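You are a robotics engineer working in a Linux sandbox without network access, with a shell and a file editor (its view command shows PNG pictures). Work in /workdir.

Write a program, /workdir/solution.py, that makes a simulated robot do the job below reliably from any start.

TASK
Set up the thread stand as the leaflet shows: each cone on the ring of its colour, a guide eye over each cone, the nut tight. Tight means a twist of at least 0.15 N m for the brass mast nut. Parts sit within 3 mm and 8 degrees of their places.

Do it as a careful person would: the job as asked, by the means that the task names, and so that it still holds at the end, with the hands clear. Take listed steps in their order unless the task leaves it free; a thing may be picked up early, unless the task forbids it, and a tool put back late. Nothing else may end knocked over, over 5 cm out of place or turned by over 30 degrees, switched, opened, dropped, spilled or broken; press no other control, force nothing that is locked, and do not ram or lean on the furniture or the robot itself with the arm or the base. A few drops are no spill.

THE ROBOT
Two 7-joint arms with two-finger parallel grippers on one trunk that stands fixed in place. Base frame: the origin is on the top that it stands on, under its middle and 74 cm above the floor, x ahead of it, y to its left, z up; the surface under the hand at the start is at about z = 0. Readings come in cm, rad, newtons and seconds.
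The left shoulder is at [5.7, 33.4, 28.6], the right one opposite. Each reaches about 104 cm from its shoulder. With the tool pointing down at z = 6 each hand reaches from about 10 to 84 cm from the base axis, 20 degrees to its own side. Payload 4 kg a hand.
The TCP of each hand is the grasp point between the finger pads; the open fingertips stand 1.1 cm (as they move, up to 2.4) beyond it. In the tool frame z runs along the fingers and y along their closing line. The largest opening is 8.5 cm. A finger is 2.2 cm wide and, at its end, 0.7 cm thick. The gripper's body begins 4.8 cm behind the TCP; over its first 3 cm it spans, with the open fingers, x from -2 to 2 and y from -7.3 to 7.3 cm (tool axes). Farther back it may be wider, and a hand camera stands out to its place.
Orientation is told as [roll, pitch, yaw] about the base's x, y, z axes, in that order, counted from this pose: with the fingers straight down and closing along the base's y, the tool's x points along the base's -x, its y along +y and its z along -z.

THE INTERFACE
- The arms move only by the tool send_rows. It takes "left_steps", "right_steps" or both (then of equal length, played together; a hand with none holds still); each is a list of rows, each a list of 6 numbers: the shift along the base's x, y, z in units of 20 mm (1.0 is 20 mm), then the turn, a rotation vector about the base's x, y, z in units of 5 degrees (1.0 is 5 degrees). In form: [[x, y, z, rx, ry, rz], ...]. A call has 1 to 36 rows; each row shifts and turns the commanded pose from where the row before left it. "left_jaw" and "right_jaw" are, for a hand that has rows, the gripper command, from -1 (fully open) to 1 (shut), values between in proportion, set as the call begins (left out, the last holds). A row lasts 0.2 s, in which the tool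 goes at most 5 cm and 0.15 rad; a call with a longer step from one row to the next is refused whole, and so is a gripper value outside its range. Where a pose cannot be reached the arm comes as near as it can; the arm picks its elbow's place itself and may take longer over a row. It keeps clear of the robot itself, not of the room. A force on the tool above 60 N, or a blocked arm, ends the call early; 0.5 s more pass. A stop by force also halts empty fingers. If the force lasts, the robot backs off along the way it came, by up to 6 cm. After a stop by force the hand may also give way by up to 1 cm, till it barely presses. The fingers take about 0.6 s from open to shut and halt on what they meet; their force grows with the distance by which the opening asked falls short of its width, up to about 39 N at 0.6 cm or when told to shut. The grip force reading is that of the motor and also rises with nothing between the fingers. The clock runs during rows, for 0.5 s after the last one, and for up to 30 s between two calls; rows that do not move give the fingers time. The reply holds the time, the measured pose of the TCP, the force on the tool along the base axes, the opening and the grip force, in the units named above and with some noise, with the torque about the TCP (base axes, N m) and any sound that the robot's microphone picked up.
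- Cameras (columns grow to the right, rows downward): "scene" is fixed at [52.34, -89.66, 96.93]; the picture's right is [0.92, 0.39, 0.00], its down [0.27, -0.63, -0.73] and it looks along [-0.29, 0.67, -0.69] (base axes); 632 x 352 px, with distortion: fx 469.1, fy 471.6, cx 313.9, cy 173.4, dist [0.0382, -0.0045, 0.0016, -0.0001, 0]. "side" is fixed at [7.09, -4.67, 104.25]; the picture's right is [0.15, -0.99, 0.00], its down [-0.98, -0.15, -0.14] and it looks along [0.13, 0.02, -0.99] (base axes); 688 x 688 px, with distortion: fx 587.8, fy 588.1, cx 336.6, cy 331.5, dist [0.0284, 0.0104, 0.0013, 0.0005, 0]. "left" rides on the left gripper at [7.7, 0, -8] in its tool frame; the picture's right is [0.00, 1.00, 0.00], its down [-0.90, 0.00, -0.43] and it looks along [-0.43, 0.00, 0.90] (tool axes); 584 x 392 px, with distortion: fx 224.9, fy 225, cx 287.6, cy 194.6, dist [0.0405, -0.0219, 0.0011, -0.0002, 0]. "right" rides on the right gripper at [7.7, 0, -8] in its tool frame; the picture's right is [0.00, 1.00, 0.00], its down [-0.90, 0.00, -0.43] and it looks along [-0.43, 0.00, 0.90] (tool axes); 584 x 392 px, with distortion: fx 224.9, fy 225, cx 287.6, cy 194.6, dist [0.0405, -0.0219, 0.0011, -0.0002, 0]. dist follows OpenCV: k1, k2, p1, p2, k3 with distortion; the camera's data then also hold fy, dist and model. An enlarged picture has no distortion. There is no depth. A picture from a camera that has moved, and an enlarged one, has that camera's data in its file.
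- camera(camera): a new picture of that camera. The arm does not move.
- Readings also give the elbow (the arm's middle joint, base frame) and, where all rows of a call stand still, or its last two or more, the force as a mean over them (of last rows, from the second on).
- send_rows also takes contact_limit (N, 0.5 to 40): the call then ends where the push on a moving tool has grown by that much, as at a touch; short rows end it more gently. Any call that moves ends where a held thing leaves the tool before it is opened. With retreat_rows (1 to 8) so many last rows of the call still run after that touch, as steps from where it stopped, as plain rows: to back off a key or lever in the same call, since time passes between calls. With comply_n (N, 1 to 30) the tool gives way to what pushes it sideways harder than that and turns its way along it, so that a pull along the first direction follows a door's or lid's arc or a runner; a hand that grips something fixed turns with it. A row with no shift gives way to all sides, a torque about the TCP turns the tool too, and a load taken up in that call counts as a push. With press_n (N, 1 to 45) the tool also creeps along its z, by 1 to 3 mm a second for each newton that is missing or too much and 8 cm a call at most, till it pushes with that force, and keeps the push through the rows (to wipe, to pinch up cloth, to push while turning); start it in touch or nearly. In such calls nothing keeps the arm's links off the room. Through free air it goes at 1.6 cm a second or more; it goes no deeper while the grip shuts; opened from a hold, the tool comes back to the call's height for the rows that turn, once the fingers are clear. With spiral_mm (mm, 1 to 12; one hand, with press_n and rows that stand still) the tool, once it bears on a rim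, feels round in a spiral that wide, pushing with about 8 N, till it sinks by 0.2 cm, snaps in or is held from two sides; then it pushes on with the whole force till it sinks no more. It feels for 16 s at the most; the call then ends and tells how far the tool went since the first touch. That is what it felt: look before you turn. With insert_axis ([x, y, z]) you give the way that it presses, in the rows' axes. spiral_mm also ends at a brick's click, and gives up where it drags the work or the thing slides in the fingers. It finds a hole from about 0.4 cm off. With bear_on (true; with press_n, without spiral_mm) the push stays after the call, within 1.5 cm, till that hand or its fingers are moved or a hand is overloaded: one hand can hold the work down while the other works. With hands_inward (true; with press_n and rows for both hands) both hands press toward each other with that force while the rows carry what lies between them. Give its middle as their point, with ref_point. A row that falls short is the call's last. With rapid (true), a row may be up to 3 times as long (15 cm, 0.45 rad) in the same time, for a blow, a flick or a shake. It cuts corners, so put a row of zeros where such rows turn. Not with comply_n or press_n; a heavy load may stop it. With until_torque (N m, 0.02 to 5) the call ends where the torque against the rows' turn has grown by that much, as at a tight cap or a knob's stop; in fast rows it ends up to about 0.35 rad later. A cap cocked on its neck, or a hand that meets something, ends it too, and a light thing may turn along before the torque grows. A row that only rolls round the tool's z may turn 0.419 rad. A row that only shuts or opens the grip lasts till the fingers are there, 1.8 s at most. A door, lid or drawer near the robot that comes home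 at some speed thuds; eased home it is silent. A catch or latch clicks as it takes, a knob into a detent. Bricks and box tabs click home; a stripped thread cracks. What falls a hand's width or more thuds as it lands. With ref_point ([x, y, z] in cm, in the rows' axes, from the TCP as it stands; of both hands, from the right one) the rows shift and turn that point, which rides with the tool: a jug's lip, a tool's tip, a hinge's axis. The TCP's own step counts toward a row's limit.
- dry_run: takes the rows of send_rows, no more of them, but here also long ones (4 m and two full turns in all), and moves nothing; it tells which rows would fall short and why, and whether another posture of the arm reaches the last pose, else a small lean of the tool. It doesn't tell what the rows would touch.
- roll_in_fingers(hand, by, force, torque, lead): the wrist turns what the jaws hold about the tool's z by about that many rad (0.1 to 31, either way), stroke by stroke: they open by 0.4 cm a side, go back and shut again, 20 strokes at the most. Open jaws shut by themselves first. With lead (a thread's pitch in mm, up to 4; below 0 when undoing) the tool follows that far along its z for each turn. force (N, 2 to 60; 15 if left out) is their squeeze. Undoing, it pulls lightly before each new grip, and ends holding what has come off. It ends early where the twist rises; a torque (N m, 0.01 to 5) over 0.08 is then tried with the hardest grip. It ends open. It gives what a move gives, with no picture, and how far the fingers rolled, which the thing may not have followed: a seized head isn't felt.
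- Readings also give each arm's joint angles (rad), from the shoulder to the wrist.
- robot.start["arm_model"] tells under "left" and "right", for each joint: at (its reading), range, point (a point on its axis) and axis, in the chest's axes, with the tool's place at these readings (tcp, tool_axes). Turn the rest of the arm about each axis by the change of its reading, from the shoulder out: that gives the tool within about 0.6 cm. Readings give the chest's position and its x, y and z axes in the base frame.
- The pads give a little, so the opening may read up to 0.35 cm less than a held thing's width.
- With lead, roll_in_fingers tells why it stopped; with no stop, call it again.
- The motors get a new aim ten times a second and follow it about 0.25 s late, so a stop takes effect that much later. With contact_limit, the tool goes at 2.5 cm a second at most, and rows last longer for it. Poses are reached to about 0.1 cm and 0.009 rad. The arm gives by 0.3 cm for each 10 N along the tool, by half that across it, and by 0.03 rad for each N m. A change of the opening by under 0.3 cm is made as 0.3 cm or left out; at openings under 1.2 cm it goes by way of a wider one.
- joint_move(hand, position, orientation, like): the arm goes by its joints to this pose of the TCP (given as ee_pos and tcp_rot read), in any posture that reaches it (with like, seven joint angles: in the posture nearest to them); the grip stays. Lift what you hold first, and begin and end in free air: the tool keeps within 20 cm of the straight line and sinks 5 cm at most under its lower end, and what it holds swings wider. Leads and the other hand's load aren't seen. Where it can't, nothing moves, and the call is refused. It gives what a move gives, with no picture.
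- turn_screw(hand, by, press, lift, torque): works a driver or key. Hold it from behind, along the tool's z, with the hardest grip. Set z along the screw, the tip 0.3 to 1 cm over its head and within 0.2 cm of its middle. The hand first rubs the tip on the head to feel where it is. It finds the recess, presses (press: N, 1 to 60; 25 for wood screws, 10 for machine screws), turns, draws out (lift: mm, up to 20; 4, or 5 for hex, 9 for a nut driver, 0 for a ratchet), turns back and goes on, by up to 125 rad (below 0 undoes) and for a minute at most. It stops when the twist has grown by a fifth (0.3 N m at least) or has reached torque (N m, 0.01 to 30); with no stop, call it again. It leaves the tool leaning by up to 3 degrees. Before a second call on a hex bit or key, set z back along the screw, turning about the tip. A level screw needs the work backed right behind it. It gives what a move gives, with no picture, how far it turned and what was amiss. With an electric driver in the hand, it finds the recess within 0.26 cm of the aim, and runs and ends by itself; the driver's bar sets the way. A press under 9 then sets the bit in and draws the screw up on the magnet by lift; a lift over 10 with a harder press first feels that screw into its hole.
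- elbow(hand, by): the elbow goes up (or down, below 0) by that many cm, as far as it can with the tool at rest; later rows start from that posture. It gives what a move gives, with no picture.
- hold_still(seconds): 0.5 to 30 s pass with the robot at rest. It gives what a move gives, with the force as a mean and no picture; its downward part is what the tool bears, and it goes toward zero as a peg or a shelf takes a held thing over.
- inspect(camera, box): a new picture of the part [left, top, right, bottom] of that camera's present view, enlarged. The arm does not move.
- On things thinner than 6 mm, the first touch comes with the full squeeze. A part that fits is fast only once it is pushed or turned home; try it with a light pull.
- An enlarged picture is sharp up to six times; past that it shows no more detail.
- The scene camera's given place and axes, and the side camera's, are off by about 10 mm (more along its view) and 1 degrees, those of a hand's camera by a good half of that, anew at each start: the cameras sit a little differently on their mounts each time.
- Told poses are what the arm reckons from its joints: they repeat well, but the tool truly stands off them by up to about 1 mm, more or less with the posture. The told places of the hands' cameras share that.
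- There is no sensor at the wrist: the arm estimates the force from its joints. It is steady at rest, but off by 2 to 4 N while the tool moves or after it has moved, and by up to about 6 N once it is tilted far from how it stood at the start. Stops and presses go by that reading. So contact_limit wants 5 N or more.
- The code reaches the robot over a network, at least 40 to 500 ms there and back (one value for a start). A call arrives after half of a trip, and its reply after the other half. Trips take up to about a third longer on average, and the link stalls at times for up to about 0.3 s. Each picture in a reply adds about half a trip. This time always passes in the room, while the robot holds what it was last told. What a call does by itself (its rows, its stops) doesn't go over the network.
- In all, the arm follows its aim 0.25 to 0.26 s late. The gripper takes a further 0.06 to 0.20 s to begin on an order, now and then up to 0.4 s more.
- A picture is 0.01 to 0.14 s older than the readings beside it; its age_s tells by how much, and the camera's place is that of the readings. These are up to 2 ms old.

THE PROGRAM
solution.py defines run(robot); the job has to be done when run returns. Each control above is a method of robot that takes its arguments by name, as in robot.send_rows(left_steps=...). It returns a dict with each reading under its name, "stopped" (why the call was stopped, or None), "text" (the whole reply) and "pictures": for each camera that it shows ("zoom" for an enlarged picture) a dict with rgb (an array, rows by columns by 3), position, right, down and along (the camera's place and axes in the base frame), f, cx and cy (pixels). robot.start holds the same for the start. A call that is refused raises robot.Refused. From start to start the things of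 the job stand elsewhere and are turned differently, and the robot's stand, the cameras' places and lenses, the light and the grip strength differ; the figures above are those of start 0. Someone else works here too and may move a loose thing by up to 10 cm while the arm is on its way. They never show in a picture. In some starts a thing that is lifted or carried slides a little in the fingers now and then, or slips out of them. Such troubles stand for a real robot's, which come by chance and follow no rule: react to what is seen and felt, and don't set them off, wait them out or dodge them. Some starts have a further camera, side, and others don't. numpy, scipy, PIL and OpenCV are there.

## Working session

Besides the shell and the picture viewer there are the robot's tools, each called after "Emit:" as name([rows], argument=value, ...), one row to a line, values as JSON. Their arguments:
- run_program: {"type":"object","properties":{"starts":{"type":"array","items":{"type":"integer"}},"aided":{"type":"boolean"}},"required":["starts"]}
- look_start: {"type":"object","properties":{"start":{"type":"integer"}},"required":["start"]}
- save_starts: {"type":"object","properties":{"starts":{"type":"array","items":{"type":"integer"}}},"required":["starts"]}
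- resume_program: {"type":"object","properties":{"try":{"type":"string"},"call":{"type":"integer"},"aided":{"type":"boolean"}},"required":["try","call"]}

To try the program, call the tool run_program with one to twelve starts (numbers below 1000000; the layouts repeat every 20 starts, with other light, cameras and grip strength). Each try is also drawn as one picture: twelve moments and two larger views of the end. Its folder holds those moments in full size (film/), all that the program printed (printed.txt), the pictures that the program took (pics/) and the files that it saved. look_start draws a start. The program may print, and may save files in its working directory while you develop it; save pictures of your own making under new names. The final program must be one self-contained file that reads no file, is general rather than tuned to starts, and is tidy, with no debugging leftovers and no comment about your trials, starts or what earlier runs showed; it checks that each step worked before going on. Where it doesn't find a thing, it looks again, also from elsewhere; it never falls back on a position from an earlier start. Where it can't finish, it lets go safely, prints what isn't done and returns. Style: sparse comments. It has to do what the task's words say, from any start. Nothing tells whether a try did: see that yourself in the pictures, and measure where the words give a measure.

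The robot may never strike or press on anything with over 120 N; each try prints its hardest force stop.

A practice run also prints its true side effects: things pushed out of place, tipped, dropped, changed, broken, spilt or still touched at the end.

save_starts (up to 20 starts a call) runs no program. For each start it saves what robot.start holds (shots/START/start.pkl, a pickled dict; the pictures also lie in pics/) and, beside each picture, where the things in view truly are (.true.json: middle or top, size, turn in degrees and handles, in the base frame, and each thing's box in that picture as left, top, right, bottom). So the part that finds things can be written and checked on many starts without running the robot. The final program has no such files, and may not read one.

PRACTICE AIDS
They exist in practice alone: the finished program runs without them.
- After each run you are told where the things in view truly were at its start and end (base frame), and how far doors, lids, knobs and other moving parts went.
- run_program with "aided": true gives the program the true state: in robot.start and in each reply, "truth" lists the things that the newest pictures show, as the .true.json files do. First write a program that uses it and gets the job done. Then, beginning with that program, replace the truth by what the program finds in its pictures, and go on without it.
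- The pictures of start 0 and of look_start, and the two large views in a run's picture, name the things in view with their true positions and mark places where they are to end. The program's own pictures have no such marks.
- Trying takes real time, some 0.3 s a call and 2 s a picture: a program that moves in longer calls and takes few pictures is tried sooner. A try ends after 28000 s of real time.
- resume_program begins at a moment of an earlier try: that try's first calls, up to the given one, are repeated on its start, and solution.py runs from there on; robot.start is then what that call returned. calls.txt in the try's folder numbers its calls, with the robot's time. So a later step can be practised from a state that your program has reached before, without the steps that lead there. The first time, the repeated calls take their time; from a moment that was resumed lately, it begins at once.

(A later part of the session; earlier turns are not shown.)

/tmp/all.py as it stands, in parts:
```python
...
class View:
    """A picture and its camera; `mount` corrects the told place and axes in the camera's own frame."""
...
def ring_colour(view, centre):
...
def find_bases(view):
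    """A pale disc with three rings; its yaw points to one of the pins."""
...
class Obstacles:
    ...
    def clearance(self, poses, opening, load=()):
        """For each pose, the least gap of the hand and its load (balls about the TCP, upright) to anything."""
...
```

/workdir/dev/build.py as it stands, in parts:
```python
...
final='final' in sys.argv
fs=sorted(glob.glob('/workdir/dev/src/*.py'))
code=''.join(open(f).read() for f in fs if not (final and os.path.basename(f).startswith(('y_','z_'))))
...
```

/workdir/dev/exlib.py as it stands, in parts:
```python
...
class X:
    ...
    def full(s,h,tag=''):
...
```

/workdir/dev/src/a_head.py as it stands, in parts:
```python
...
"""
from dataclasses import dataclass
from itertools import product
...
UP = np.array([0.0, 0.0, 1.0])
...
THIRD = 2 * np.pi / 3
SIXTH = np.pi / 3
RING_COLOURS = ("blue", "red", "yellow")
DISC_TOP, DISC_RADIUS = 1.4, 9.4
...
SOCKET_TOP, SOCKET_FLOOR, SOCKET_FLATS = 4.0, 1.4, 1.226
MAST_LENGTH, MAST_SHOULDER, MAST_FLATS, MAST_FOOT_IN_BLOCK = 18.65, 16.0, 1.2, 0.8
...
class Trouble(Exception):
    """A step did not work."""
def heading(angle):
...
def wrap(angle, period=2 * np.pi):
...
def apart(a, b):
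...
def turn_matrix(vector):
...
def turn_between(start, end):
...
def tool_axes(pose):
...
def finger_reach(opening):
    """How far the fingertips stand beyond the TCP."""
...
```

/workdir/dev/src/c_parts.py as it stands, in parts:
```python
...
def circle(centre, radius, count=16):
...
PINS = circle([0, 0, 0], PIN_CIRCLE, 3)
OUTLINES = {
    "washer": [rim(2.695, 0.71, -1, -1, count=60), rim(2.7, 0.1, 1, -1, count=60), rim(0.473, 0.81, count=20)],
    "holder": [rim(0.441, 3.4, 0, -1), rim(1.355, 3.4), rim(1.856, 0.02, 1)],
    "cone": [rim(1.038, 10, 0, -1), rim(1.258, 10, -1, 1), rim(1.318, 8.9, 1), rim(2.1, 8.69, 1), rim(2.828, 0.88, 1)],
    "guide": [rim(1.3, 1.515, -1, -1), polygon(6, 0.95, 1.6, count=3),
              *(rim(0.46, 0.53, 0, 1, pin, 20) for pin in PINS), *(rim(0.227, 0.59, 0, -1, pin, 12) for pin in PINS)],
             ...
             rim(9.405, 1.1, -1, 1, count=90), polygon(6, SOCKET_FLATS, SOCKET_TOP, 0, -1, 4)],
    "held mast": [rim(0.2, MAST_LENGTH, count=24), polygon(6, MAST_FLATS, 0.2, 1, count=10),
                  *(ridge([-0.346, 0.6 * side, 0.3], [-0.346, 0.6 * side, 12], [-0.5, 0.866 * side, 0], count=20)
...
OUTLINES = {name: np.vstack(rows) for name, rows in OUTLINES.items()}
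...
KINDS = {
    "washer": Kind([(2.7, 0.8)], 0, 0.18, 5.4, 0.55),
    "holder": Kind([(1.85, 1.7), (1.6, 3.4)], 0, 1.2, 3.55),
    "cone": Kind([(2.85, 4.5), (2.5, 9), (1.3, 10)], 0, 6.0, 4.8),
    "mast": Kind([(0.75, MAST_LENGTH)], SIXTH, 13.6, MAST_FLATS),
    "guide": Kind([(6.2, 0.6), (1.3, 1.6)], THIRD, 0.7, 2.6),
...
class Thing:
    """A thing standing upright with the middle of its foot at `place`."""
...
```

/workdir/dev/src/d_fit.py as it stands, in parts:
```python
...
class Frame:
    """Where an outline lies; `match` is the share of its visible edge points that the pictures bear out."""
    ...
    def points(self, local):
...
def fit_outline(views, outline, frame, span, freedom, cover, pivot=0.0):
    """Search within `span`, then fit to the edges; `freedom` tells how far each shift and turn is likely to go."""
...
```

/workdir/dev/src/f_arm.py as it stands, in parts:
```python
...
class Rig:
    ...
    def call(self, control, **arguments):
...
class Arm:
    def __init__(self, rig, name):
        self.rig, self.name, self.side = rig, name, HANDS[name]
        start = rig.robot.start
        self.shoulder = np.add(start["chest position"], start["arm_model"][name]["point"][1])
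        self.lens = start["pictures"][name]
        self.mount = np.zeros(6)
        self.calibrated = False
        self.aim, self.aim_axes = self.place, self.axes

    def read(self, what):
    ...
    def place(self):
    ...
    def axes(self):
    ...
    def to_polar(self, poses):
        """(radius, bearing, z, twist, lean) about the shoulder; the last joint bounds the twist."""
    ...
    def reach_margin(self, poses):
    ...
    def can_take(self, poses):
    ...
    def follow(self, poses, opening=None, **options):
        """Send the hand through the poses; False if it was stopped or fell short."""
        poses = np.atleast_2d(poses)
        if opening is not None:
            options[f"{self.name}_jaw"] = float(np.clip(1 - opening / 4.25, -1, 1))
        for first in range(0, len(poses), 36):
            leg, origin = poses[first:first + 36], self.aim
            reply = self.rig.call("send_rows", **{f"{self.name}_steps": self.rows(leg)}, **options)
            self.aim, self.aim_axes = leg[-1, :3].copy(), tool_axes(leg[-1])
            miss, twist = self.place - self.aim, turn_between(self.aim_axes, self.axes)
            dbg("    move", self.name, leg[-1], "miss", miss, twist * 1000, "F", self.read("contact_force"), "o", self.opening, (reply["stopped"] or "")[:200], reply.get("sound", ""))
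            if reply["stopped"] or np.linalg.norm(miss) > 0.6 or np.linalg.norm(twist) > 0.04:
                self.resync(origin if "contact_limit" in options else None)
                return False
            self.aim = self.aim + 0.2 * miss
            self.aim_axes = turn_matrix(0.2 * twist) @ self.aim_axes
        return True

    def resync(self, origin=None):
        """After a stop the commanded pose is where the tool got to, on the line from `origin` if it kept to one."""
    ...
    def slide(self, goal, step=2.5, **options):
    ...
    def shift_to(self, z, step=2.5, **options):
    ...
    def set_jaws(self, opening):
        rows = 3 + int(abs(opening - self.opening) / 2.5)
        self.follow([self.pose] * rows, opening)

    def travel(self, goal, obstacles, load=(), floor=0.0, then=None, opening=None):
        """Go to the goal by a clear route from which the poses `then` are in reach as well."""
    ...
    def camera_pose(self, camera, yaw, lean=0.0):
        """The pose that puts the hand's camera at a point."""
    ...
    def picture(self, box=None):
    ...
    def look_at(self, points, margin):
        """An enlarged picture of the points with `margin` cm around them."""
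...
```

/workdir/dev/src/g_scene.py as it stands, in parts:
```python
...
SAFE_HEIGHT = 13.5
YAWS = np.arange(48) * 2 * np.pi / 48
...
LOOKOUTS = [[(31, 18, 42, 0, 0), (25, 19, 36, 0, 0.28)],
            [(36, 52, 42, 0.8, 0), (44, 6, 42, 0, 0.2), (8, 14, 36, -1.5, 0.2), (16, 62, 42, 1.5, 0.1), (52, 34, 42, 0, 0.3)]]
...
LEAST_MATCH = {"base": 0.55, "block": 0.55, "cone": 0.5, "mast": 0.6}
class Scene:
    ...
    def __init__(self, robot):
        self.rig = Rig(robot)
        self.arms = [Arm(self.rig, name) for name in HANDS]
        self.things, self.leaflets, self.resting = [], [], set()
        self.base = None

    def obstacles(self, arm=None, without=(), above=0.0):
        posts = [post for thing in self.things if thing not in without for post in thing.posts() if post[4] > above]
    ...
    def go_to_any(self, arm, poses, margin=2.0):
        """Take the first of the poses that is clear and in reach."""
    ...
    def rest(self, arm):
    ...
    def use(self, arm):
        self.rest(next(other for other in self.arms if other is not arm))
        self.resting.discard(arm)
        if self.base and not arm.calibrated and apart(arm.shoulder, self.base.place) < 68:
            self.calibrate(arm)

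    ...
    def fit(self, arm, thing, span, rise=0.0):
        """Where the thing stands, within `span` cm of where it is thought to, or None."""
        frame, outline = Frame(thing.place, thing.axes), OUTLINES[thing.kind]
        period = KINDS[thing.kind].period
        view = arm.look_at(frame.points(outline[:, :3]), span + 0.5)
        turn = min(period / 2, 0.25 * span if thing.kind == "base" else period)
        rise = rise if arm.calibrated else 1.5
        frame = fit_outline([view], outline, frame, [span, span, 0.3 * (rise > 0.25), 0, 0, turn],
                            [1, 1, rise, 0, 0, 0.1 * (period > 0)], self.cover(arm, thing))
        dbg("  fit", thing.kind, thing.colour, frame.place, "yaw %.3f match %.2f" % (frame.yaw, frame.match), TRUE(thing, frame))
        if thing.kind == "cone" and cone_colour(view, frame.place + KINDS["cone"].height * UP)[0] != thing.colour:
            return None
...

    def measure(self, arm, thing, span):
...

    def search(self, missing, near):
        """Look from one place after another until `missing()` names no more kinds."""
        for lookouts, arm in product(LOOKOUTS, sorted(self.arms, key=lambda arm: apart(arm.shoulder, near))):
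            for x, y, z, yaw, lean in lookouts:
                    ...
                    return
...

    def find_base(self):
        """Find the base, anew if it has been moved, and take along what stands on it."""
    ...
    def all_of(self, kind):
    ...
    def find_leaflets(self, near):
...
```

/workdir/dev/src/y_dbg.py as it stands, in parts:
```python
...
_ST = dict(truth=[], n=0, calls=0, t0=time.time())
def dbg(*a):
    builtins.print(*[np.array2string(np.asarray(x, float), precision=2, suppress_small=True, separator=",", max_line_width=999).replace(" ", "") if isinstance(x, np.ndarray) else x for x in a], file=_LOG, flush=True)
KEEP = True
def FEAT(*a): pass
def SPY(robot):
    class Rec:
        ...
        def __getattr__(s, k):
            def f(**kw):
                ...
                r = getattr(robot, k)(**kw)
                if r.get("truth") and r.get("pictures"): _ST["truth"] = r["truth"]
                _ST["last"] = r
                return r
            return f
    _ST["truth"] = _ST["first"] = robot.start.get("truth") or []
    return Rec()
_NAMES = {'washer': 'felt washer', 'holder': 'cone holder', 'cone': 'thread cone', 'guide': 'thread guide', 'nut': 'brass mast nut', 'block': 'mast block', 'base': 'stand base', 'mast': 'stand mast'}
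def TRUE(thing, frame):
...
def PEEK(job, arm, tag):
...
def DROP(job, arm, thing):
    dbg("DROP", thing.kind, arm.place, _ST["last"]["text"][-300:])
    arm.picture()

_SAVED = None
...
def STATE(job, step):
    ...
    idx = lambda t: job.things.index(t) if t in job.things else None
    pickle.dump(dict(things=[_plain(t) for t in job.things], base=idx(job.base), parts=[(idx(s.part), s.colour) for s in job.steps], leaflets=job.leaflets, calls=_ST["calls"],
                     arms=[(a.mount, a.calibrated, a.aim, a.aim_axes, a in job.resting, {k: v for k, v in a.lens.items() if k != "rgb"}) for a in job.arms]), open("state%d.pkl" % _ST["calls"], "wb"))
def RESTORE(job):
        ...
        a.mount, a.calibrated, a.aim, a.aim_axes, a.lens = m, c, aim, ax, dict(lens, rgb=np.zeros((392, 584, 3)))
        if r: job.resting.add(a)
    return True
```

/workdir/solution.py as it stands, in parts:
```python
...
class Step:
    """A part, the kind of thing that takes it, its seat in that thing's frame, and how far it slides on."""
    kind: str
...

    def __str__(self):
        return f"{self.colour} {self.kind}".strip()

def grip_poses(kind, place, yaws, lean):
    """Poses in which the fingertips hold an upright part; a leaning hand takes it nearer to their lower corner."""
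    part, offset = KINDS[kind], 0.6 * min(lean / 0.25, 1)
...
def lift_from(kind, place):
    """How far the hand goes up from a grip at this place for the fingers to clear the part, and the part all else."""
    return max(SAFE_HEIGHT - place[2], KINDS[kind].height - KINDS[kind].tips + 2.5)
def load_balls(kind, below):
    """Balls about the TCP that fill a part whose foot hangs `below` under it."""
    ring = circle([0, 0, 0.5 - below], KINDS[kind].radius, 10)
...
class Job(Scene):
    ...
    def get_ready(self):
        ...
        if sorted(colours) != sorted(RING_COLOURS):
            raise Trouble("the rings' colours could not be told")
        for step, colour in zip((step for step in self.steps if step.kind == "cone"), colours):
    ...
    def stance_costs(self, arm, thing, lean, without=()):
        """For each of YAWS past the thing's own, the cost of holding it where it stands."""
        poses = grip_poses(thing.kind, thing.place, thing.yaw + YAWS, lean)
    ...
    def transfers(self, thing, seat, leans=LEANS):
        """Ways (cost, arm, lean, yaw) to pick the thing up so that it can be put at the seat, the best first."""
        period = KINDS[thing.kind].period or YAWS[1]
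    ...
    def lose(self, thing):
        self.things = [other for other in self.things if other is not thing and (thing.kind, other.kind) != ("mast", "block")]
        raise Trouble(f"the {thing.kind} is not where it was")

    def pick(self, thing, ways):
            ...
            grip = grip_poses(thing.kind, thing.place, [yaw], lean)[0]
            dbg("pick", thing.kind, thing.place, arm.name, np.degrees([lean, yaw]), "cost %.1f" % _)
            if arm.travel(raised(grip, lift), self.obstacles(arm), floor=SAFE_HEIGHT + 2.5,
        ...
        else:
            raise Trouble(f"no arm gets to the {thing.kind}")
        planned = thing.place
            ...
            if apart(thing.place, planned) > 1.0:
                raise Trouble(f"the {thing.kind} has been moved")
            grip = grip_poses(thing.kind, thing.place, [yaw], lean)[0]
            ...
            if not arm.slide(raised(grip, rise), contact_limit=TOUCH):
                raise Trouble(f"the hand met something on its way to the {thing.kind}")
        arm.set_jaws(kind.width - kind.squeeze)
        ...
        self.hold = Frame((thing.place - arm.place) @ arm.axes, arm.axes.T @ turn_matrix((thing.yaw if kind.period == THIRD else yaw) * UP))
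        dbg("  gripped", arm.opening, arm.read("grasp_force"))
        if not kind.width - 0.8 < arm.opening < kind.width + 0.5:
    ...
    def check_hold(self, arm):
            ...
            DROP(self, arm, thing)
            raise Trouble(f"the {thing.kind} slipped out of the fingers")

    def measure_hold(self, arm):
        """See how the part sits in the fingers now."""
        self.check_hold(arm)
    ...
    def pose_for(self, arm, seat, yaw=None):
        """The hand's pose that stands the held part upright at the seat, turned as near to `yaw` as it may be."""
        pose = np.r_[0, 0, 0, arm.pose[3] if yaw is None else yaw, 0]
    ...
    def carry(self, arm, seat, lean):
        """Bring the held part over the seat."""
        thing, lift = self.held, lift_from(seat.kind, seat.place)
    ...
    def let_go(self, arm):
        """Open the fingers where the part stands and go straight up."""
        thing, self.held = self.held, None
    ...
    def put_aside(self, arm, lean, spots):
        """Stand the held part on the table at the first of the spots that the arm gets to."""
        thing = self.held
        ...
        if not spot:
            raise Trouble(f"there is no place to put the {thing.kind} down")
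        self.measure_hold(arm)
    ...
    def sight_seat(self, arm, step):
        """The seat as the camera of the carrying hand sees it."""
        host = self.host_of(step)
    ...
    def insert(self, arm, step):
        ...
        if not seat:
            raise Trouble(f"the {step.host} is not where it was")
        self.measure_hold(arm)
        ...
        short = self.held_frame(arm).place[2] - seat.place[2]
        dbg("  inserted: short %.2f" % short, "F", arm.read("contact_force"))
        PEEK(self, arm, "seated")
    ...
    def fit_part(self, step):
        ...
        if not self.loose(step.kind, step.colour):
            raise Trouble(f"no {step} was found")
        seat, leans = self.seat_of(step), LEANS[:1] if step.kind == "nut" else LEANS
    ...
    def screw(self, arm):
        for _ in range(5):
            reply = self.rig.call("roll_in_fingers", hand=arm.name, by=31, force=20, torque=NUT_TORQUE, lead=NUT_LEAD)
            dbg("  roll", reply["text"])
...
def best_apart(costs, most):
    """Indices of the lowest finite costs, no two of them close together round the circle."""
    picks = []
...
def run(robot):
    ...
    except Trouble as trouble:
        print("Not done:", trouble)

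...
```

View /tmp/a.png

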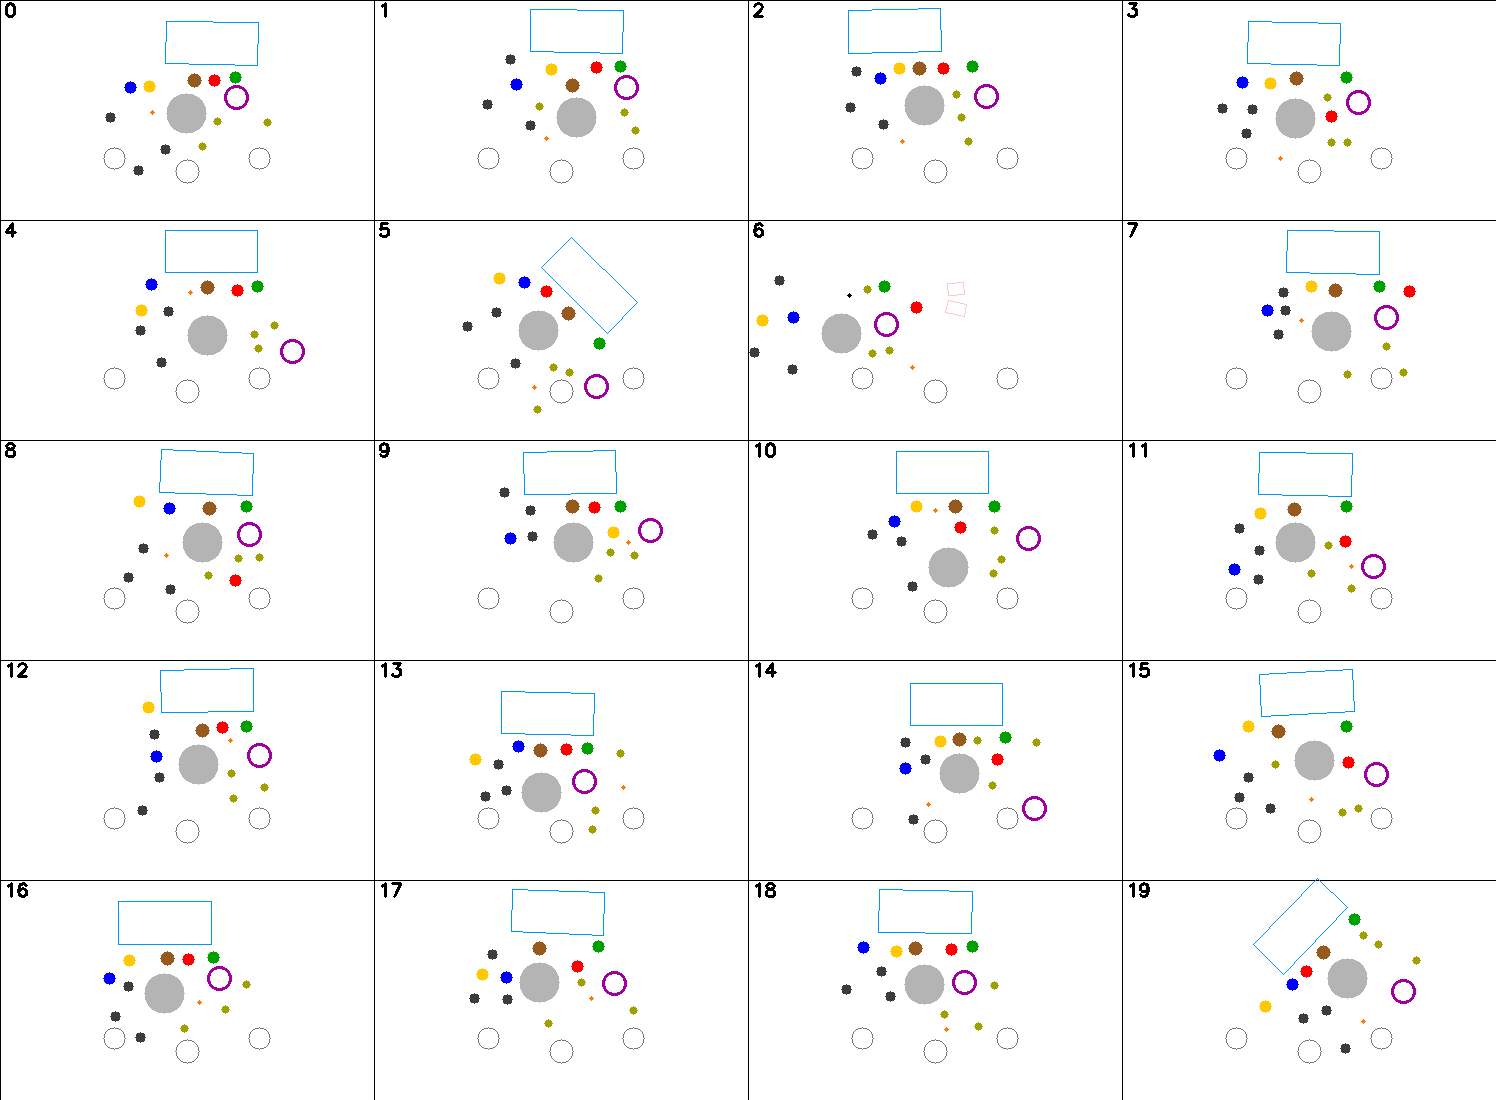

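```bash
cd /workdir; cp -r dev/src dev/src_v1; python3 - <<'E'
import re
def sub(f,a,b,n=1):
    p='/workdir/dev/src/'+f; s=open(p).read(); assert a in s,(f,a); open(p,'w').write(s.replace(a,b,n))
sub('f_arm.py','''        self.calibrated = False
''','''        self.calibrated = self.emptied = False
''')
sub('f_arm.py','''            if reply["stopped"] or np.linalg.norm(miss)''','''            self.emptied |= "left the tool" in (reply["stopped"] or "")
            if reply["stopped"] or np.linalg.norm(miss)''')
sub('f_arm.py','''        rows = 3 + int(abs(opening - self.opening) / 2.5)
        self.follow([self.pose] * rows, opening)
''','''        self.emptied = False
        self.follow([self.pose] * (3 + int(abs(opening - self.opening) / 2.5)), opening)

    def feel_down(self, width, force):
        """Feel for a hole in a spiral `width` mm wide, and push into it."""
        reply = self.rig.call("send_rows", **{f"{self.name}_steps": [[0] * 6] * 3}, press_n=force, spiral_mm=width,
                              insert_axis=[0, 0, -1])
        dbg("    spiral", reply["text"][-300:])
        self.resync()
''')
sub('g_scene.py','''        self.base = None

    def obstacles''','''        self.base = self.arm = None

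    def obstacles''')
sub('g_scene.py','''        self.resting.discard(arm)
''','''        self.resting.discard(arm)
        self.arm = arm
''')
sub('g_scene.py','''        for lookouts, arm in product(LOOKOUTS, sorted''','''        for lookouts, arm in product(LOOKOUTS, sorted''')
sub('g_scene.py','''    def search(self, missing, near):''','''    def look_round(self, place, kinds):
        """Scan the surroundings of a place from close by."""
        for arm in sorted(self.arms, key=lambda arm: apart(arm.shoulder, place) + 25 * (arm in self.resting)):
            self.use(arm)
            poses = [arm.camera_pose(place * [1, 1, 0] + 35 * UP - back * heading(yaw), yaw, lean)
                     for back, lean in ((7, 0), (16, 0.25)) for yaw in arm.pose[3] + NEAREST_FIRST[::4]]
            if self.go_to_any(arm, poses, 3.0):
                return self.scan(arm, kinds)

    def search(self, missing, near):''')
sub('g_scene.py','''TILES =''','''NEAREST_FIRST = np.array(sorted(wrap(YAWS), key=abs))
TILES =''')
sub('g_scene.py','NEAREST_FIRST[::4]','NEAREST_FIRST')
sub('g_scene.py','NEAREST_FIRST = np.array(sorted(wrap(YAWS), key=abs))','NEAREST_FIRST = np.array(sorted(wrap(YAWS[::4]), key=abs))')
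sub('a_head.py','from dataclasses','from collections import Counter\nfrom dataclasses')
E
cat > dev/src/h_job.py <<'E'
# Handling parts

LEANS = np.radians([0, 8, 15, 22, 29])
SPARE_OPENING = 1.6
TOUCH = 7.0


def grip_poses(kind, place, yaws, lean):
    """Poses in which the fingertips hold an upright part; a leaning hand takes it nearer to their lower corner."""
    part = KINDS[kind]
    offset = (0.8 if part.height < 1 else 0.6) * min(lean / 0.25, 1)
    poses = np.zeros((len(yaws), 5))
    poses[:, 3], poses[:, 4] = yaws, lean
    tips = place + (part.tips + (1.1 - offset) * np.sin(lean)) * UP
    poses[:, :3] = tips - tool_axes(poses) @ [-offset, 0, finger_reach(part.width)]
    return poses


def raised(poses, by):
    return poses + by * np.eye(5)[2]


def lift_from(kind, place):
    """How far the hand goes up from a grip at this place for the fingers to clear the part, and the part all else."""
    return max(SAFE_HEIGHT - place[2], KINDS[kind].height - KINDS[kind].tips + 2.5, 5.0)


def load_balls(kind, below):
    """Balls about the TCP that fill a part whose foot hangs `below` under it."""
    ring = circle([0, 0, 0.5 - below], KINDS[kind].radius, 10)
    core = np.linspace([0, 0, 1.2 - below], [0, 0, 0], 6)
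    return np.vstack([np.c_[ring, np.full(10, 0.5)], np.c_[core, np.full(6, 1.2)]])


def best_apart(costs, most):
    """Indices of the lowest finite costs, no two of them close together round the circle."""
    picks = []
    for k in np.argsort(costs):
        if np.isfinite(costs[k]) and len(picks) < most and all(abs(wrap(k - other, len(costs))) > 3 for other in picks):
            picks.append(k)
    return picks


class Handler(Scene):
    """Picks up, carries and puts down upright parts."""

    def __init__(self, robot):
        super().__init__(robot)
        self.held = self.hold = self.lean = None
        self.way_out = 0.0
        self.vacated, self.last_seen = [], []
        self.setbacks = Counter()

    def stance_costs(self, arm, thing, lean, without=()):
        """For each of YAWS past the thing's own, the cost of holding it where it stands."""
        poses = grip_poses(thing.kind, thing.place, thing.yaw + YAWS, lean)
        lift = lift_from(thing.kind, thing.place)
        column = np.concatenate([raised(poses, rise) for rise in (0, 1.5, 3.5, lift / 2, lift)])
        obstacles = self.obstacles(without=[thing, *without], above=thing.place[2] + 0.1)
        gap = obstacles.clearance(column, KINDS[thing.kind].width + SPARE_OPENING).reshape(5, -1).min(0)
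        reach = arm.reach_margin(column).reshape(5, -1).min(0)
        twist = arm.to_polar(poses)[:, 3]
        costs = 4 * np.maximum(1.5 - gap, 0) + 0.3 * np.maximum(4 - gap, 0) + np.maximum(3 - reach, 0)
        costs += 3 * ((twist - 2.85) / 2.7) ** 4 + 4 * self.setbacks[arm, lean, *(thing.place // 2)]
        return np.where((gap > 0.1) & (reach > 0) & arm.can_take(poses), costs, np.inf)

    def note_setback(self, arm, lean, place):
        self.setbacks[arm, lean, *(place // 2)] += 1

    def transfers(self, thing, seat, leans=LEANS):
        """Ways (cost, arm, lean, yaw) to pick the thing up so that it can be put at the seat, the best first."""
        period = KINDS[thing.kind].period or YAWS[1]
        pairs = np.where(np.abs(wrap(YAWS[:, None] - YAWS, period)) < 0.01, 0, np.inf)
        if thing.kind == "mast":
            pairs[np.abs(wrap(YAWS, SIXTH)) > 0.01] = np.inf
        ways = []
        for arm, lean in product(self.arms, leans):
            picks = self.stance_costs(arm, thing, lean)
            if np.isfinite(picks).any():
                twists = [arm.to_polar(grip_poses(end.kind, end.place, end.yaw + YAWS, lean))[:, 3] for end in (thing, seat)]
                costs = pairs + self.stance_costs(arm, seat, lean, [thing]) + 0.3 * np.abs(twists[0][:, None] - twists[1])
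                costs = costs.min(1) + picks + 9 * lean + 1.5 * (arm in self.resting)
                costs += 0.2 * np.abs(twists[0] - arm.to_polar(arm.pose)[3])
                ways += [(costs[k], arm, lean, thing.yaw + YAWS[k]) for k in best_apart(costs, 3)]
        return sorted(ways, key=lambda way: way[0])

    def free_spots(self, thing):
        """Places on the table with room for the thing: first those where parts stood, then those round the base."""
        spots = np.vstack([*self.vacated[::-1], *(circle(self.base.place, radius, 24) for radius in (15, 19, 23))])
        gaps = self.obstacles(without=[thing]).gap(spots + 0.3 * UP) - KINDS[thing.kind].radius
        order = np.argsort(-np.minimum(gaps, 4) - 2 * (np.arange(len(spots)) < len(self.vacated)), kind="stable")
        return [Thing(thing.kind, spots[k], thing.yaw, thing.colour) for k in order if gaps[k] > 1.0]

    def look_down_on(self, arm, thing, load=(), yaws=YAWS, lean=0.0):
        """Bring the camera straight over a thing."""
        camera = thing.place * [1, 1, 0] + max(thing.place[2] + KINDS[thing.kind].height + 16.5, SAFE_HEIGHT + 11) * UP
        poses = np.array([arm.camera_pose(camera, yaw, lean) for yaw in yaws])
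        obstacles = self.obstacles(arm, [self.held])
        turning = np.abs(arm.to_polar(poses)[:, 3] - arm.to_polar(arm.pose)[3])
        costs = np.where(arm.can_take(poses) & (obstacles.clearance(poses, arm.opening, load) > 1.5), turning, np.inf)
        return any(arm.travel(poses[k], obstacles, load, floor=poses[k, 2]) for k in best_apart(costs, 3))

    def lose(self, thing, how="is not where it was"):
        self.things = [other for other in self.things if other is not thing and (thing.kind, other.kind) != ("mast", "block")]
        self.last_seen.append(thing.place)
        raise Trouble(f"the {thing.kind} {how}")

    def hover_over(self, thing, ways):
        """Bring a hand over the thing in the first of the ways that its arm can go; gives that way."""
        lift = lift_from(thing.kind, thing.place)
        for cost, arm, lean, yaw in ways[:8]:
            self.use(arm)
            grip = grip_poses(thing.kind, thing.place, [yaw], lean)[0]
            dbg("pick", thing.kind, thing.place, arm.name, np.degrees([lean, yaw]), "cost %.1f" % cost)
            if arm.travel(raised(grip, lift), self.obstacles(arm), floor=SAFE_HEIGHT + 2.5,
                          then=raised(grip, np.linspace(lift, 0, 4)[:, None]), opening=KINDS[thing.kind].width + SPARE_OPENING):
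                self.way_out = grip[2] + lift
                return arm, lean, yaw
            self.note_setback(arm, lean, thing.place)
        raise Trouble(f"no arm gets to the {thing.kind}")

    def pick(self, thing, ways):
        """Take the thing and lift it; gives the arm that holds it."""
        kind, planned = KINDS[thing.kind], thing.place
        arm, lean, yaw = self.hover_over(thing, ways)
        lift = lift_from(thing.kind, thing.place)
        if thing.kind == "mast" and not self.fit(arm, thing, 0.3):
            self.lose(thing)
        for rise, span in ((min(lift, kind.height - kind.tips + 1.5), 1.5), (0, 0.5)):
            if thing.kind != "mast" and not self.measure(arm, thing, span):
                self.lose(thing)
            if apart(thing.place, planned) > 1.0:
                raise Trouble(f"the {thing.kind} has been moved")
            grip = grip_poses(thing.kind, thing.place, [yaw], lean)[0]
            if rise:
                arm.slide(raised(grip, lift))
            if not arm.slide(raised(grip, rise), contact_limit=TOUCH):
                self.note_setback(arm, lean, thing.place)
                raise Trouble(f"the hand met something on its way to the {thing.kind}")
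        arm.set_jaws(kind.width - kind.squeeze)
        dbg("  gripped", arm.opening, arm.read("grasp_force"))
        if arm.emptied or not kind.width - 0.8 < arm.opening < kind.width + 0.5:
            arm.set_jaws(kind.width + SPARE_OPENING)
            self.note_setback(arm, lean, thing.place)
            raise Trouble(f"the fingers got no hold of the {thing.kind}")
        self.held, self.lean = thing, lean
        self.hold = Frame((thing.place - arm.place) @ arm.axes,
                          arm.axes.T @ turn_matrix((thing.yaw if kind.period == THIRD else yaw) * UP))
        self.vacated += [thing.place] * int(thing.place[2] == 0)
        for rise, step in ((3.5, 0.9), (lift, 2.5)):
            arm.shift_to(grip[2] + rise, step)
            self.check_hold(arm)
        return arm

    def cover(self, arm, thing):
        if self.held:
            self.held.place = self.held_frame(arm).place
        return super().cover(arm, thing)

    def held_frame(self, arm):
        return Frame(arm.place + arm.axes @ self.hold.place, arm.axes @ self.hold.axes)

    def check_hold(self, arm):
        self.held.place = self.held_frame(arm).place
        doubtful, arm.emptied = arm.emptied, False
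        if arm.opening < KINDS[self.held.kind].width - 0.8 or doubtful and not self.measure_hold(arm):
            thing, self.held = self.held, None
            DROP(self, arm, thing)
            self.lose(thing, "slipped out of the fingers")

    def measure_hold(self, arm):
        """See how the part sits in the fingers now."""
        thing, guess = self.held, self.held_frame(arm)
        kind, outline = KINDS[thing.kind], OUTLINES["held mast" if thing.kind == "mast" else thing.kind]
        if thing.kind == "washer":
            outline = outline * np.where(np.isin(np.arange(11), (1, 4)), min((arm.opening + 0.1) / kind.width, 1), 1)
        if thing.kind == "mast":
            views = [arm.look_at(guess.points(np.array([[0, 0, z]])), margin) for z, margin in ((1.0, 2.5), (MAST_LENGTH - 1, 2.0))]
        else:
            views = [arm.look_at(guess.points(outline[:, :3]), 0.8)]
        keyed = kind.period == THIRD
        for span in ([0.3, 0.2, 0, 0, 0.04 * (kind.tips > 3), 0.03 * keyed], [0.8, 0.3, 0.8, 0, 0.2, 0.1 * keyed]):
            frame = fit_outline(views, outline, guess, span, [0.3, 0.3, 0.15, 0.01, 0.03, 0.05 * keyed],
                                self.cover(arm, thing), kind.tips + 0.4)
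            dbg("  hold", thing.kind, (frame.place - guess.place) @ guess.axes, turn_between(guess.axes, frame.axes) @ guess.axes * 1000, "match %.2f" % frame.match, TRUE(thing, frame))
            if frame.match > LEAST_MATCH.get(thing.kind, 0.62):
                self.hold = Frame((frame.place - arm.place) @ arm.axes, arm.axes.T @ frame.axes)
                return True
        return False

    def pose_for(self, arm, seat, yaw=None):
        """The hand's pose that stands the held part upright at the seat, turned as near to `yaw` as it may be."""
        pose = np.r_[0, 0, 0, arm.pose[3] if yaw is None else yaw, 0]
        pose[4] = np.arctan2(self.hold.axes[0, 2], -self.hold.axes[2, 2])
        period = KINDS[seat.kind].period
        if period:
            pose[3] += wrap(seat.yaw - Frame(pose[:3], tool_axes(pose) @ self.hold.axes).yaw, period)
        pose[:3] = seat.place - tool_axes(pose) @ self.hold.place
        return pose

    def carry(self, arm, seat):
        """Bring the held part over the seat."""
        thing, lift = self.held, lift_from(seat.kind, seat.place)
        costs = self.stance_costs(arm, seat, self.lean, [thing])
        poses = np.array([self.pose_for(arm, seat, seat.yaw + yaw) for yaw in YAWS])
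        costs = costs[np.round((poses[:, 3] - seat.yaw) / YAWS[1]).astype(int) % len(YAWS)]
        costs += 0.3 * np.abs(arm.to_polar(poses)[:, 3] - arm.to_polar(arm.pose)[3]) + np.abs(poses[:, 3] - seat.yaw - YAWS)
        below = poses[0, 2] - seat.place[2]
        for k in best_apart(costs, 4):
            arrived = arm.travel(raised(poses[k], lift), self.obstacles(arm, [thing]), load_balls(seat.kind, below),
                                 floor=SAFE_HEIGHT + below, then=raised(poses[k], np.linspace(lift, 0, 4)[:, None]))
            self.check_hold(arm)
            if arrived:
                self.way_out = poses[k, 2] + lift
                return True
        self.note_setback(arm, self.lean, seat.place)
        return False

    def let_go(self, arm):
        """Open the fingers where the part stands and go straight up."""
        thing, self.held = self.held, None
        arm.set_jaws(KINDS[thing.kind].width + 1.2)
        self.back_out()

    def back_out(self):
        if self.way_out > self.arm.pose[2]:
            self.arm.shift_to(self.way_out)
        self.way_out = 0.0

    def put_aside(self, arm, spots):
        """Stand the held part on the table at the first of the spots that the arm gets to."""
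        thing = self.held
        spot = next((spot for spot in spots[:30] if self.carry(arm, spot)), None)
        if not spot:
            raise Trouble(f"there is no place to put the {thing.kind} down")
        self.measure_hold(arm)
        pose = self.pose_for(arm, spot)
        arm.slide(np.r_[pose[:2], arm.pose[2], pose[3:]])
        if arm.slide(raised(pose, 1.5), contact_limit=TOUCH):
            arm.slide(raised(pose, -0.05), 0.3, contact_limit=TOUCH)
        self.check_hold(arm)
        self.let_go(arm)
        thing.place, thing.yaw = spot.place, spot.yaw


E
cat > dev/src/i_job.py <<'E'
# The job

ATTEMPTS = 7
NUT_TORQUE, NUT_LEAD = 0.22, 1.0
NUT_START = 2.3


@dataclass(eq=False)
class Step:
    """A part, the kind of thing that takes it, its seat in that thing's frame, and how far it slides on."""
    kind: str
    host: str
    seat: np.ndarray
    entry: float
    colour: str = ""
    part: Thing = None

    def __str__(self):
        return f"{self.colour} {self.kind}".strip()


class Job(Handler):
    def __init__(self, robot):
        super().__init__(robot)
        self.steps = [Step("washer", "base", pin + DISC_TOP * UP, 4.0) for pin in PINS]
        self.steps += [Step("holder", "base", pin + 2.2 * UP, 3.2) for pin in PINS]
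        self.steps += [Step("cone", "base", pin + 2.2 * UP, 3.4) for pin in PINS]
        self.steps += [Step("mast", "base", SOCKET_FLOOR * UP, SOCKET_TOP - SOCKET_FLOOR),
                       Step("guide", "mast", MAST_SHOULDER * UP, MAST_LENGTH - MAST_SHOULDER),
                       Step("nut", "guide", NUT_START * UP, MAST_LENGTH - MAST_SHOULDER - NUT_START)]
        self.base_in_doubt = self.tight = self.square = False

    def fitted(self, kind):
        return self.base if kind == "base" else next(step.part for step in self.steps if step.kind == kind)

    def loose(self, kind, colour=""):
        fitted = [step.part for step in self.steps]
        return [thing for thing in self.all_of(kind) if thing not in fitted and colour in ("", thing.colour)]

    def missing(self):
        wanted = [(step.kind, step.colour) for step in self.steps if not step.part]
        short = {kind for kind, colour in wanted if len(self.loose(kind, colour)) < wanted.count((kind, colour))}
        return sorted("block" if kind == "mast" else kind for kind in short)

    def undone(self):
        return ([f"fitting the {step}" for step in self.steps if not step.part] + ["tightening the nut"] * (not self.tight)
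                + ["setting the guide's eyes over the cones"] * (not self.square))

    def scan(self, arm, kinds):
        super().scan(arm, kinds if "base" in kinds else sorted({*kinds, "cone"}))
        if not self.all_of("mast"):
            self.things += [Thing("mast", block.place + MAST_FOOT_IN_BLOCK * UP) for block in self.all_of("block")[:1]]

    def get_ready(self):
        if not self.base:
            bases = [base for picture in self.rig.robot.start["pictures"].values() for base in find_bases(View(picture))]
            self.things = sorted(bases, key=lambda base: -base.score)[:1]
            self.base = next(iter(self.things), None)
            self.find_leaflets(self.base.place if self.base else np.array([22.0, 0, 0]))
        if not self.base or self.base_in_doubt:
            self.find_base()
        self.base_in_doubt = True
        arm = min(self.arms, key=lambda arm: apart(arm.shoulder, self.base.place))
        self.use(arm)
        view = arm.look_at(circle(self.base.place, DISC_RADIUS), 1.0)
        colours = [ring_colour(view, self.base.place + self.base.axes @ pin + DISC_TOP * UP) for pin in PINS]
        dbg("rings", colours)
        if sorted(colours) != sorted(RING_COLOURS):
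            raise Trouble("the rings' colours could not be told")
        for step, colour in zip((step for step in self.steps if step.kind == "cone"), colours):
            step.colour = colour
        self.base_in_doubt = False
        self.search(self.missing, self.base.place)
        self.find_leaflets(self.base.place)
        return True

    def take_stock(self, step):
        """Find again what has been moved or lost."""
        if self.base_in_doubt:
            self.find_base()
            self.base_in_doubt = False
        while self.last_seen:
            self.look_round(self.last_seen.pop(), self.missing())
        if not self.loose(step.kind, step.colour):
            self.search(self.missing, self.base.place)
        if not self.loose(step.kind, step.colour):
            raise Trouble(f"no {step} was found")
        if step.kind == "mast":
            mast = self.loose("mast")[0]
            arms = sorted(self.arms, key=lambda arm: apart(arm.shoulder, mast.place) + 15 * (arm in self.resting))
            if not any(self.use(arm) or self.look_down_on(arm, mast) and self.measure(arm, mast, 1.2) for arm in arms):
                self.lose(mast)

    def sight_seat(self, arm, step):
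        """The seat as the camera of the carrying hand sees it."""
        host = self.fitted(step.host)
        frame = self.fit(arm, host, 0.5, 0.2 * (step.host == "base")) or self.fit(arm, host, 2.5, 0.2)
        if not frame:
            return None
        self.move_stand(frame.place * [1, 1, 0] - host.place * [1, 1, 0])
        host.yaw = frame.yaw
        return Thing(step.kind, frame.points(step.seat[None])[0], frame.yaw, step.colour)

    def move_stand(self, shift):
        for thing in (self.base, *(step.part for step in self.steps if step.part)):
            thing.place = thing.place + shift

    def insert(self, arm, step):
        """Put the held part on its seat, over which it hangs; gives the seat."""
        if step.host != "base":
            self.look_down_on(arm, self.fitted("mast"), load_balls(step.kind, 4), arm.pose[3:4], arm.pose[4])
        seat = self.sight_seat(arm, step)
        if not seat:
            self.base_in_doubt = True
            raise Trouble(f"the {step.host} is not where it was")
        self.confirm_hold(arm)
        pose = self.pose_for(arm, seat)
        arm.slide(np.r_[pose[:2], arm.pose[2], pose[3:]])
        for attempt in range(3):
            if not arm.slide(raised(pose, step.entry + 1.0), **({} if attempt else {"contact_limit": TOUCH})):
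                self.check_hold(arm)
                raise Trouble(f"the {step} met something on its way")
            if step.host == "base":
                seat = self.sight_seat(arm, step) or seat
            self.confirm_hold(arm)
            pose = self.pose_for(arm, seat)
            arm.slide(raised(pose, step.entry + 0.4), 0.3)
            arm.slide(raised(pose, -0.3), 0.25, contact_limit=TOUCH)
            self.check_hold(arm)
            if attempt and self.held.place[2] > seat.place[2] + 0.25:
                arm.feel_down(3, 8)
                self.check_hold(arm)
            dbg("  inserted: short %.2f" % (self.held.place[2] - seat.place[2]), "F", arm.read("contact_force"))
            if self.held.place[2] < seat.place[2] + 0.25:
                return seat
            PEEK(self, arm, "stuck")
            arm.shift_to(pose[2] + step.entry + 1.0, 0.5)
        raise Trouble(f"the {step} does not go on")

    def confirm_hold(self, arm):
        self.check_hold(arm)
        if not self.measure_hold(arm):
            raise Trouble(f"the {self.held.kind} does not sit right in the fingers")

    def is_seated(self, arm, thing):
        for turn in (None, 0.0, 1.5, -1.5):
            if turn is None or self.look_down_on(arm, thing, yaws=arm.pose[3] + turn + np.array([0, 0.5, -0.5])):
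                frame = self.fit(arm, thing, 0.5, 0.3)
                if frame and np.abs(frame.place - thing.place).max() < 0.3:
                    return True
        return False

    def fit_part(self, step):
        STATE(self, step)
        self.take_stock(step)
        host, leans = self.fitted(step.host), LEANS[:1] if step.kind == "nut" else LEANS
        seat = Thing(step.kind, host.place + host.axes @ step.seat, host.yaw, step.colour)
        options = [(thing, self.transfers(thing, seat, leans)) for thing in self.loose(step.kind, step.colour)]
        thing, ways = min(options, key=lambda option: option[1][0][0] if option[1] else np.inf)
        if not ways or ways[0][0] > 12:
            for spot in self.free_spots(thing)[:25]:
                first, second = self.transfers(thing, spot), self.transfers(spot, seat, leans)
                if first and second and (not ways or first[0][0] + second[0][0] + 3 < ways[0][0]):
                    self.put_aside(self.pick(thing, first), [spot])
                    return False
        arm = self.pick(thing, ways)
        if not self.carry(arm, seat):
            raise Trouble(f"the {arm.name} arm does not get the {step} to its seat")
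        seat = self.insert(arm, step)
        thing.place, thing.yaw = seat.place, seat.yaw
        if step.kind == "nut":
            self.held, step.part = None, thing
            return True
        self.let_go(arm)
        if not self.is_seated(arm, thing):
            self.lose(thing, "does not sit in its place")
        step.part = thing
        return True

    def tighten(self):
        """Run the nut down and tighten it; the hand is at the nut."""
        STATE(self, "tighten")
        arm, nut = self.arm, self.fitted("nut")
        for _ in range(6):
            reply = self.rig.call("roll_in_fingers", hand=arm.name, by=31, force=20, torque=NUT_TORQUE, lead=NUT_LEAD)
            dbg("  roll", arm.place, arm.read("tcp_rot"), reply["text"][reply["text"].find("fingers rolled"):].replace("\n", "; "))
            arm.resync()
            PEEK(self, arm, "rolled")
            if "torque asked" in (reply["stopped"] or ""):
                self.tight = True
                break
        nut.place = self.fitted("guide").place + KINDS["guide"].height * UP
        self.back_out()
        self.tight = self.tight and self.is_seated(arm, nut)
        return True

    def square_up(self):
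        """Tightening turns mast and guide to the end of their play: turn them back by the guide's hub."""
        STATE(self, "square up")
        arm, guide = self.arm, self.fitted("guide")
        if not (self.look_down_on(arm, guide) and self.measure(arm, guide, 0.6)):
            raise Trouble("the guide was not seen on the mast")
        error = wrap(guide.yaw - self.base.yaw, THIRD)
        dbg("  guide is off by %.1f deg" % np.degrees(error))
        self.square = abs(error) < np.radians(2.2)
        if self.square:
            return True
        costs = self.stance_costs(arm, guide, 0, [self.fitted("mast"), self.fitted("nut")])
        costs += np.abs(wrap(guide.yaw + YAWS - arm.pose[3]))
        _, _, yaw = self.hover_over(guide, [(0, arm, 0, guide.yaw + YAWS[k]) for k in best_apart(costs, 3)])
        grip = grip_poses("guide", guide.place, [yaw], 0)[0]
        if not arm.slide(grip, contact_limit=TOUCH):
            raise Trouble("the hand met something on its way to the guide")
        arm.set_jaws(KINDS["guide"].width - 0.3)
        arm.follow(grip - np.linspace(0, 0.85 * error, 5)[1:, None] * np.eye(5)[3])
        arm.set_jaws(KINDS["guide"].width + SPARE_OPENING)
        self.back_out()
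        return False

    def recover(self):
        """Get the hand up and empty."""
        if self.arm:
            self.back_out()
        if self.held:
            self.put_aside(self.arm, self.free_spots(self.held))

    def keep_at(self, action, *arguments):
        """Repeat an action until it tells that it is done."""
        for _ in range(ATTEMPTS):
            try:
                self.recover()
                if action(*arguments):
                    return
            except Trouble as trouble:
                dbg("TROUBLE", trouble)
                print(f"Trying again: {trouble}.")
        raise Trouble("too many attempts failed")

    def clear_hands(self):
        for arm in self.arms:
            self.rest(arm)
        return True


def run(robot):
    job = Job(SPY(robot))
    try:
        RESTORE(job) or job.keep_at(job.get_ready)
        for step in job.steps:
            if not step.part:
                job.keep_at(job.fit_part, step)
        job.tighten()
        job.keep_at(job.square_up)
    except Trouble as trouble:
        print(f"Giving up: {trouble}.")
    try:
        job.keep_at(job.clear_hands)
    except Trouble:
        print("The hands could not be got clear.")
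    print("Not done: " + ", ".join(job.undone()) + "." if job.undone() else "The thread stand is set up.")
    dbg("END", job.undone(), job.rig.readings["t"], FINAL(job))


E
python3 - <<'E'
def sub(f,a,b,n=1):
    p='/workdir/dev/src/'+f; s=open(p).read(); assert a in s,(f,a); open(p,'w').write(s.replace(a,b,n))
sub('y_dbg.py','''_ST["truth"] = r["truth"]
''','''_ST["truth"] = r["truth"]; _watch(r)
''')
sub('y_dbg.py','''    _ST["truth"] = _ST["first"] = robot.start.get("truth") or []
''','''    _ST["truth"] = _ST["first"] = robot.start.get("truth") or []
    _ST["known"] = [(t["name"], t["centre"]) for t in _ST["first"]]
''')
sub('y_dbg.py','''_NAMES =''','''def _watch(r):
    for t in r["truth"]:
        c = np.array(t["centre"])
        if any(t["name"].endswith(v) for v in _NAMES.values()) and not any(n == t["name"] and np.linalg.norm(c - p) < 0.5 for n, p in _ST["known"]):
            if c[2] - t["size"][2] / 2 < 1.0 or t["tilt"] > 8: dbg("TRUTH new place", t["name"], c, "tilt", t["tilt"], "yaw", t["yaw"], "c%d" % _ST["calls"])
            _ST["known"].append((t["name"], c))
def FINAL(job): return ""
_NAMES =''')
sub('y_dbg.py','''    arm.picture()
''','''    for k in range(2):
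        _ST["n"] += 1
        v = arm.picture() if k == 0 else View(job.rig.call("camera", camera="scene")["pictures"]["scene"])
        cv2.imwrite("fit%03da.jpg" % _ST["n"], v.rgb.clip(0, 255).astype(np.uint8)[:, :, ::-1]); dbg("  picture #%d" % _ST["n"])
''')
sub('y_dbg.py','KEEP = True','KEEP = False')
sub('y_dbg.py','''leaflets=job.leaflets, calls''','''leaflets=job.leaflets, extra={k: getattr(job, k) for k in ("way_out", "vacated", "last_seen", "tight", "base_in_doubt")}, arm=job.arm.name, calls''')
sub('y_dbg.py','''        if r: job.resting.add(a)
''','''        if r: job.resting.add(a)
        if a.name == d["arm"]: job.arm = a
    vars(job).update(d["extra"])
''')
E
python3 dev/build.py; python3 -c "import sys;print(sys.version)"; df -h /workdir | tail -1; du -sh runs; nproc
```

```text
1621 lines
3.13.15 (main, Aug  5 2026, 12:25:43) [GCC 15.3.0]
/dev/vda        252G  2.1G   80G   3% /
558M	runs
2
```

```bash
cd /workdir; sed -i 's/self.setbacks\[arm, lean, \*(thing.place \/\/ 2)\]/self.setbacks[(arm, lean, *thing.place \/\/ 2)]/; s/self.setbacks\[arm, lean, \*(place \/\/ 2)\]/self.setbacks[(arm, lean, *place \/\/ 2)]/' dev/src/h_job.py; python3 dev/build.py; grep -n "setbacks\[" solution.py
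```

```text
1621 lines
1094:        costs += 3 * ((twist - 2.85) / 2.7) ** 4 + 4 * self.setbacks[(arm, lean, *thing.place // 2)]
1098:        self.setbacks[(arm, lean, *place // 2)] += 1
```

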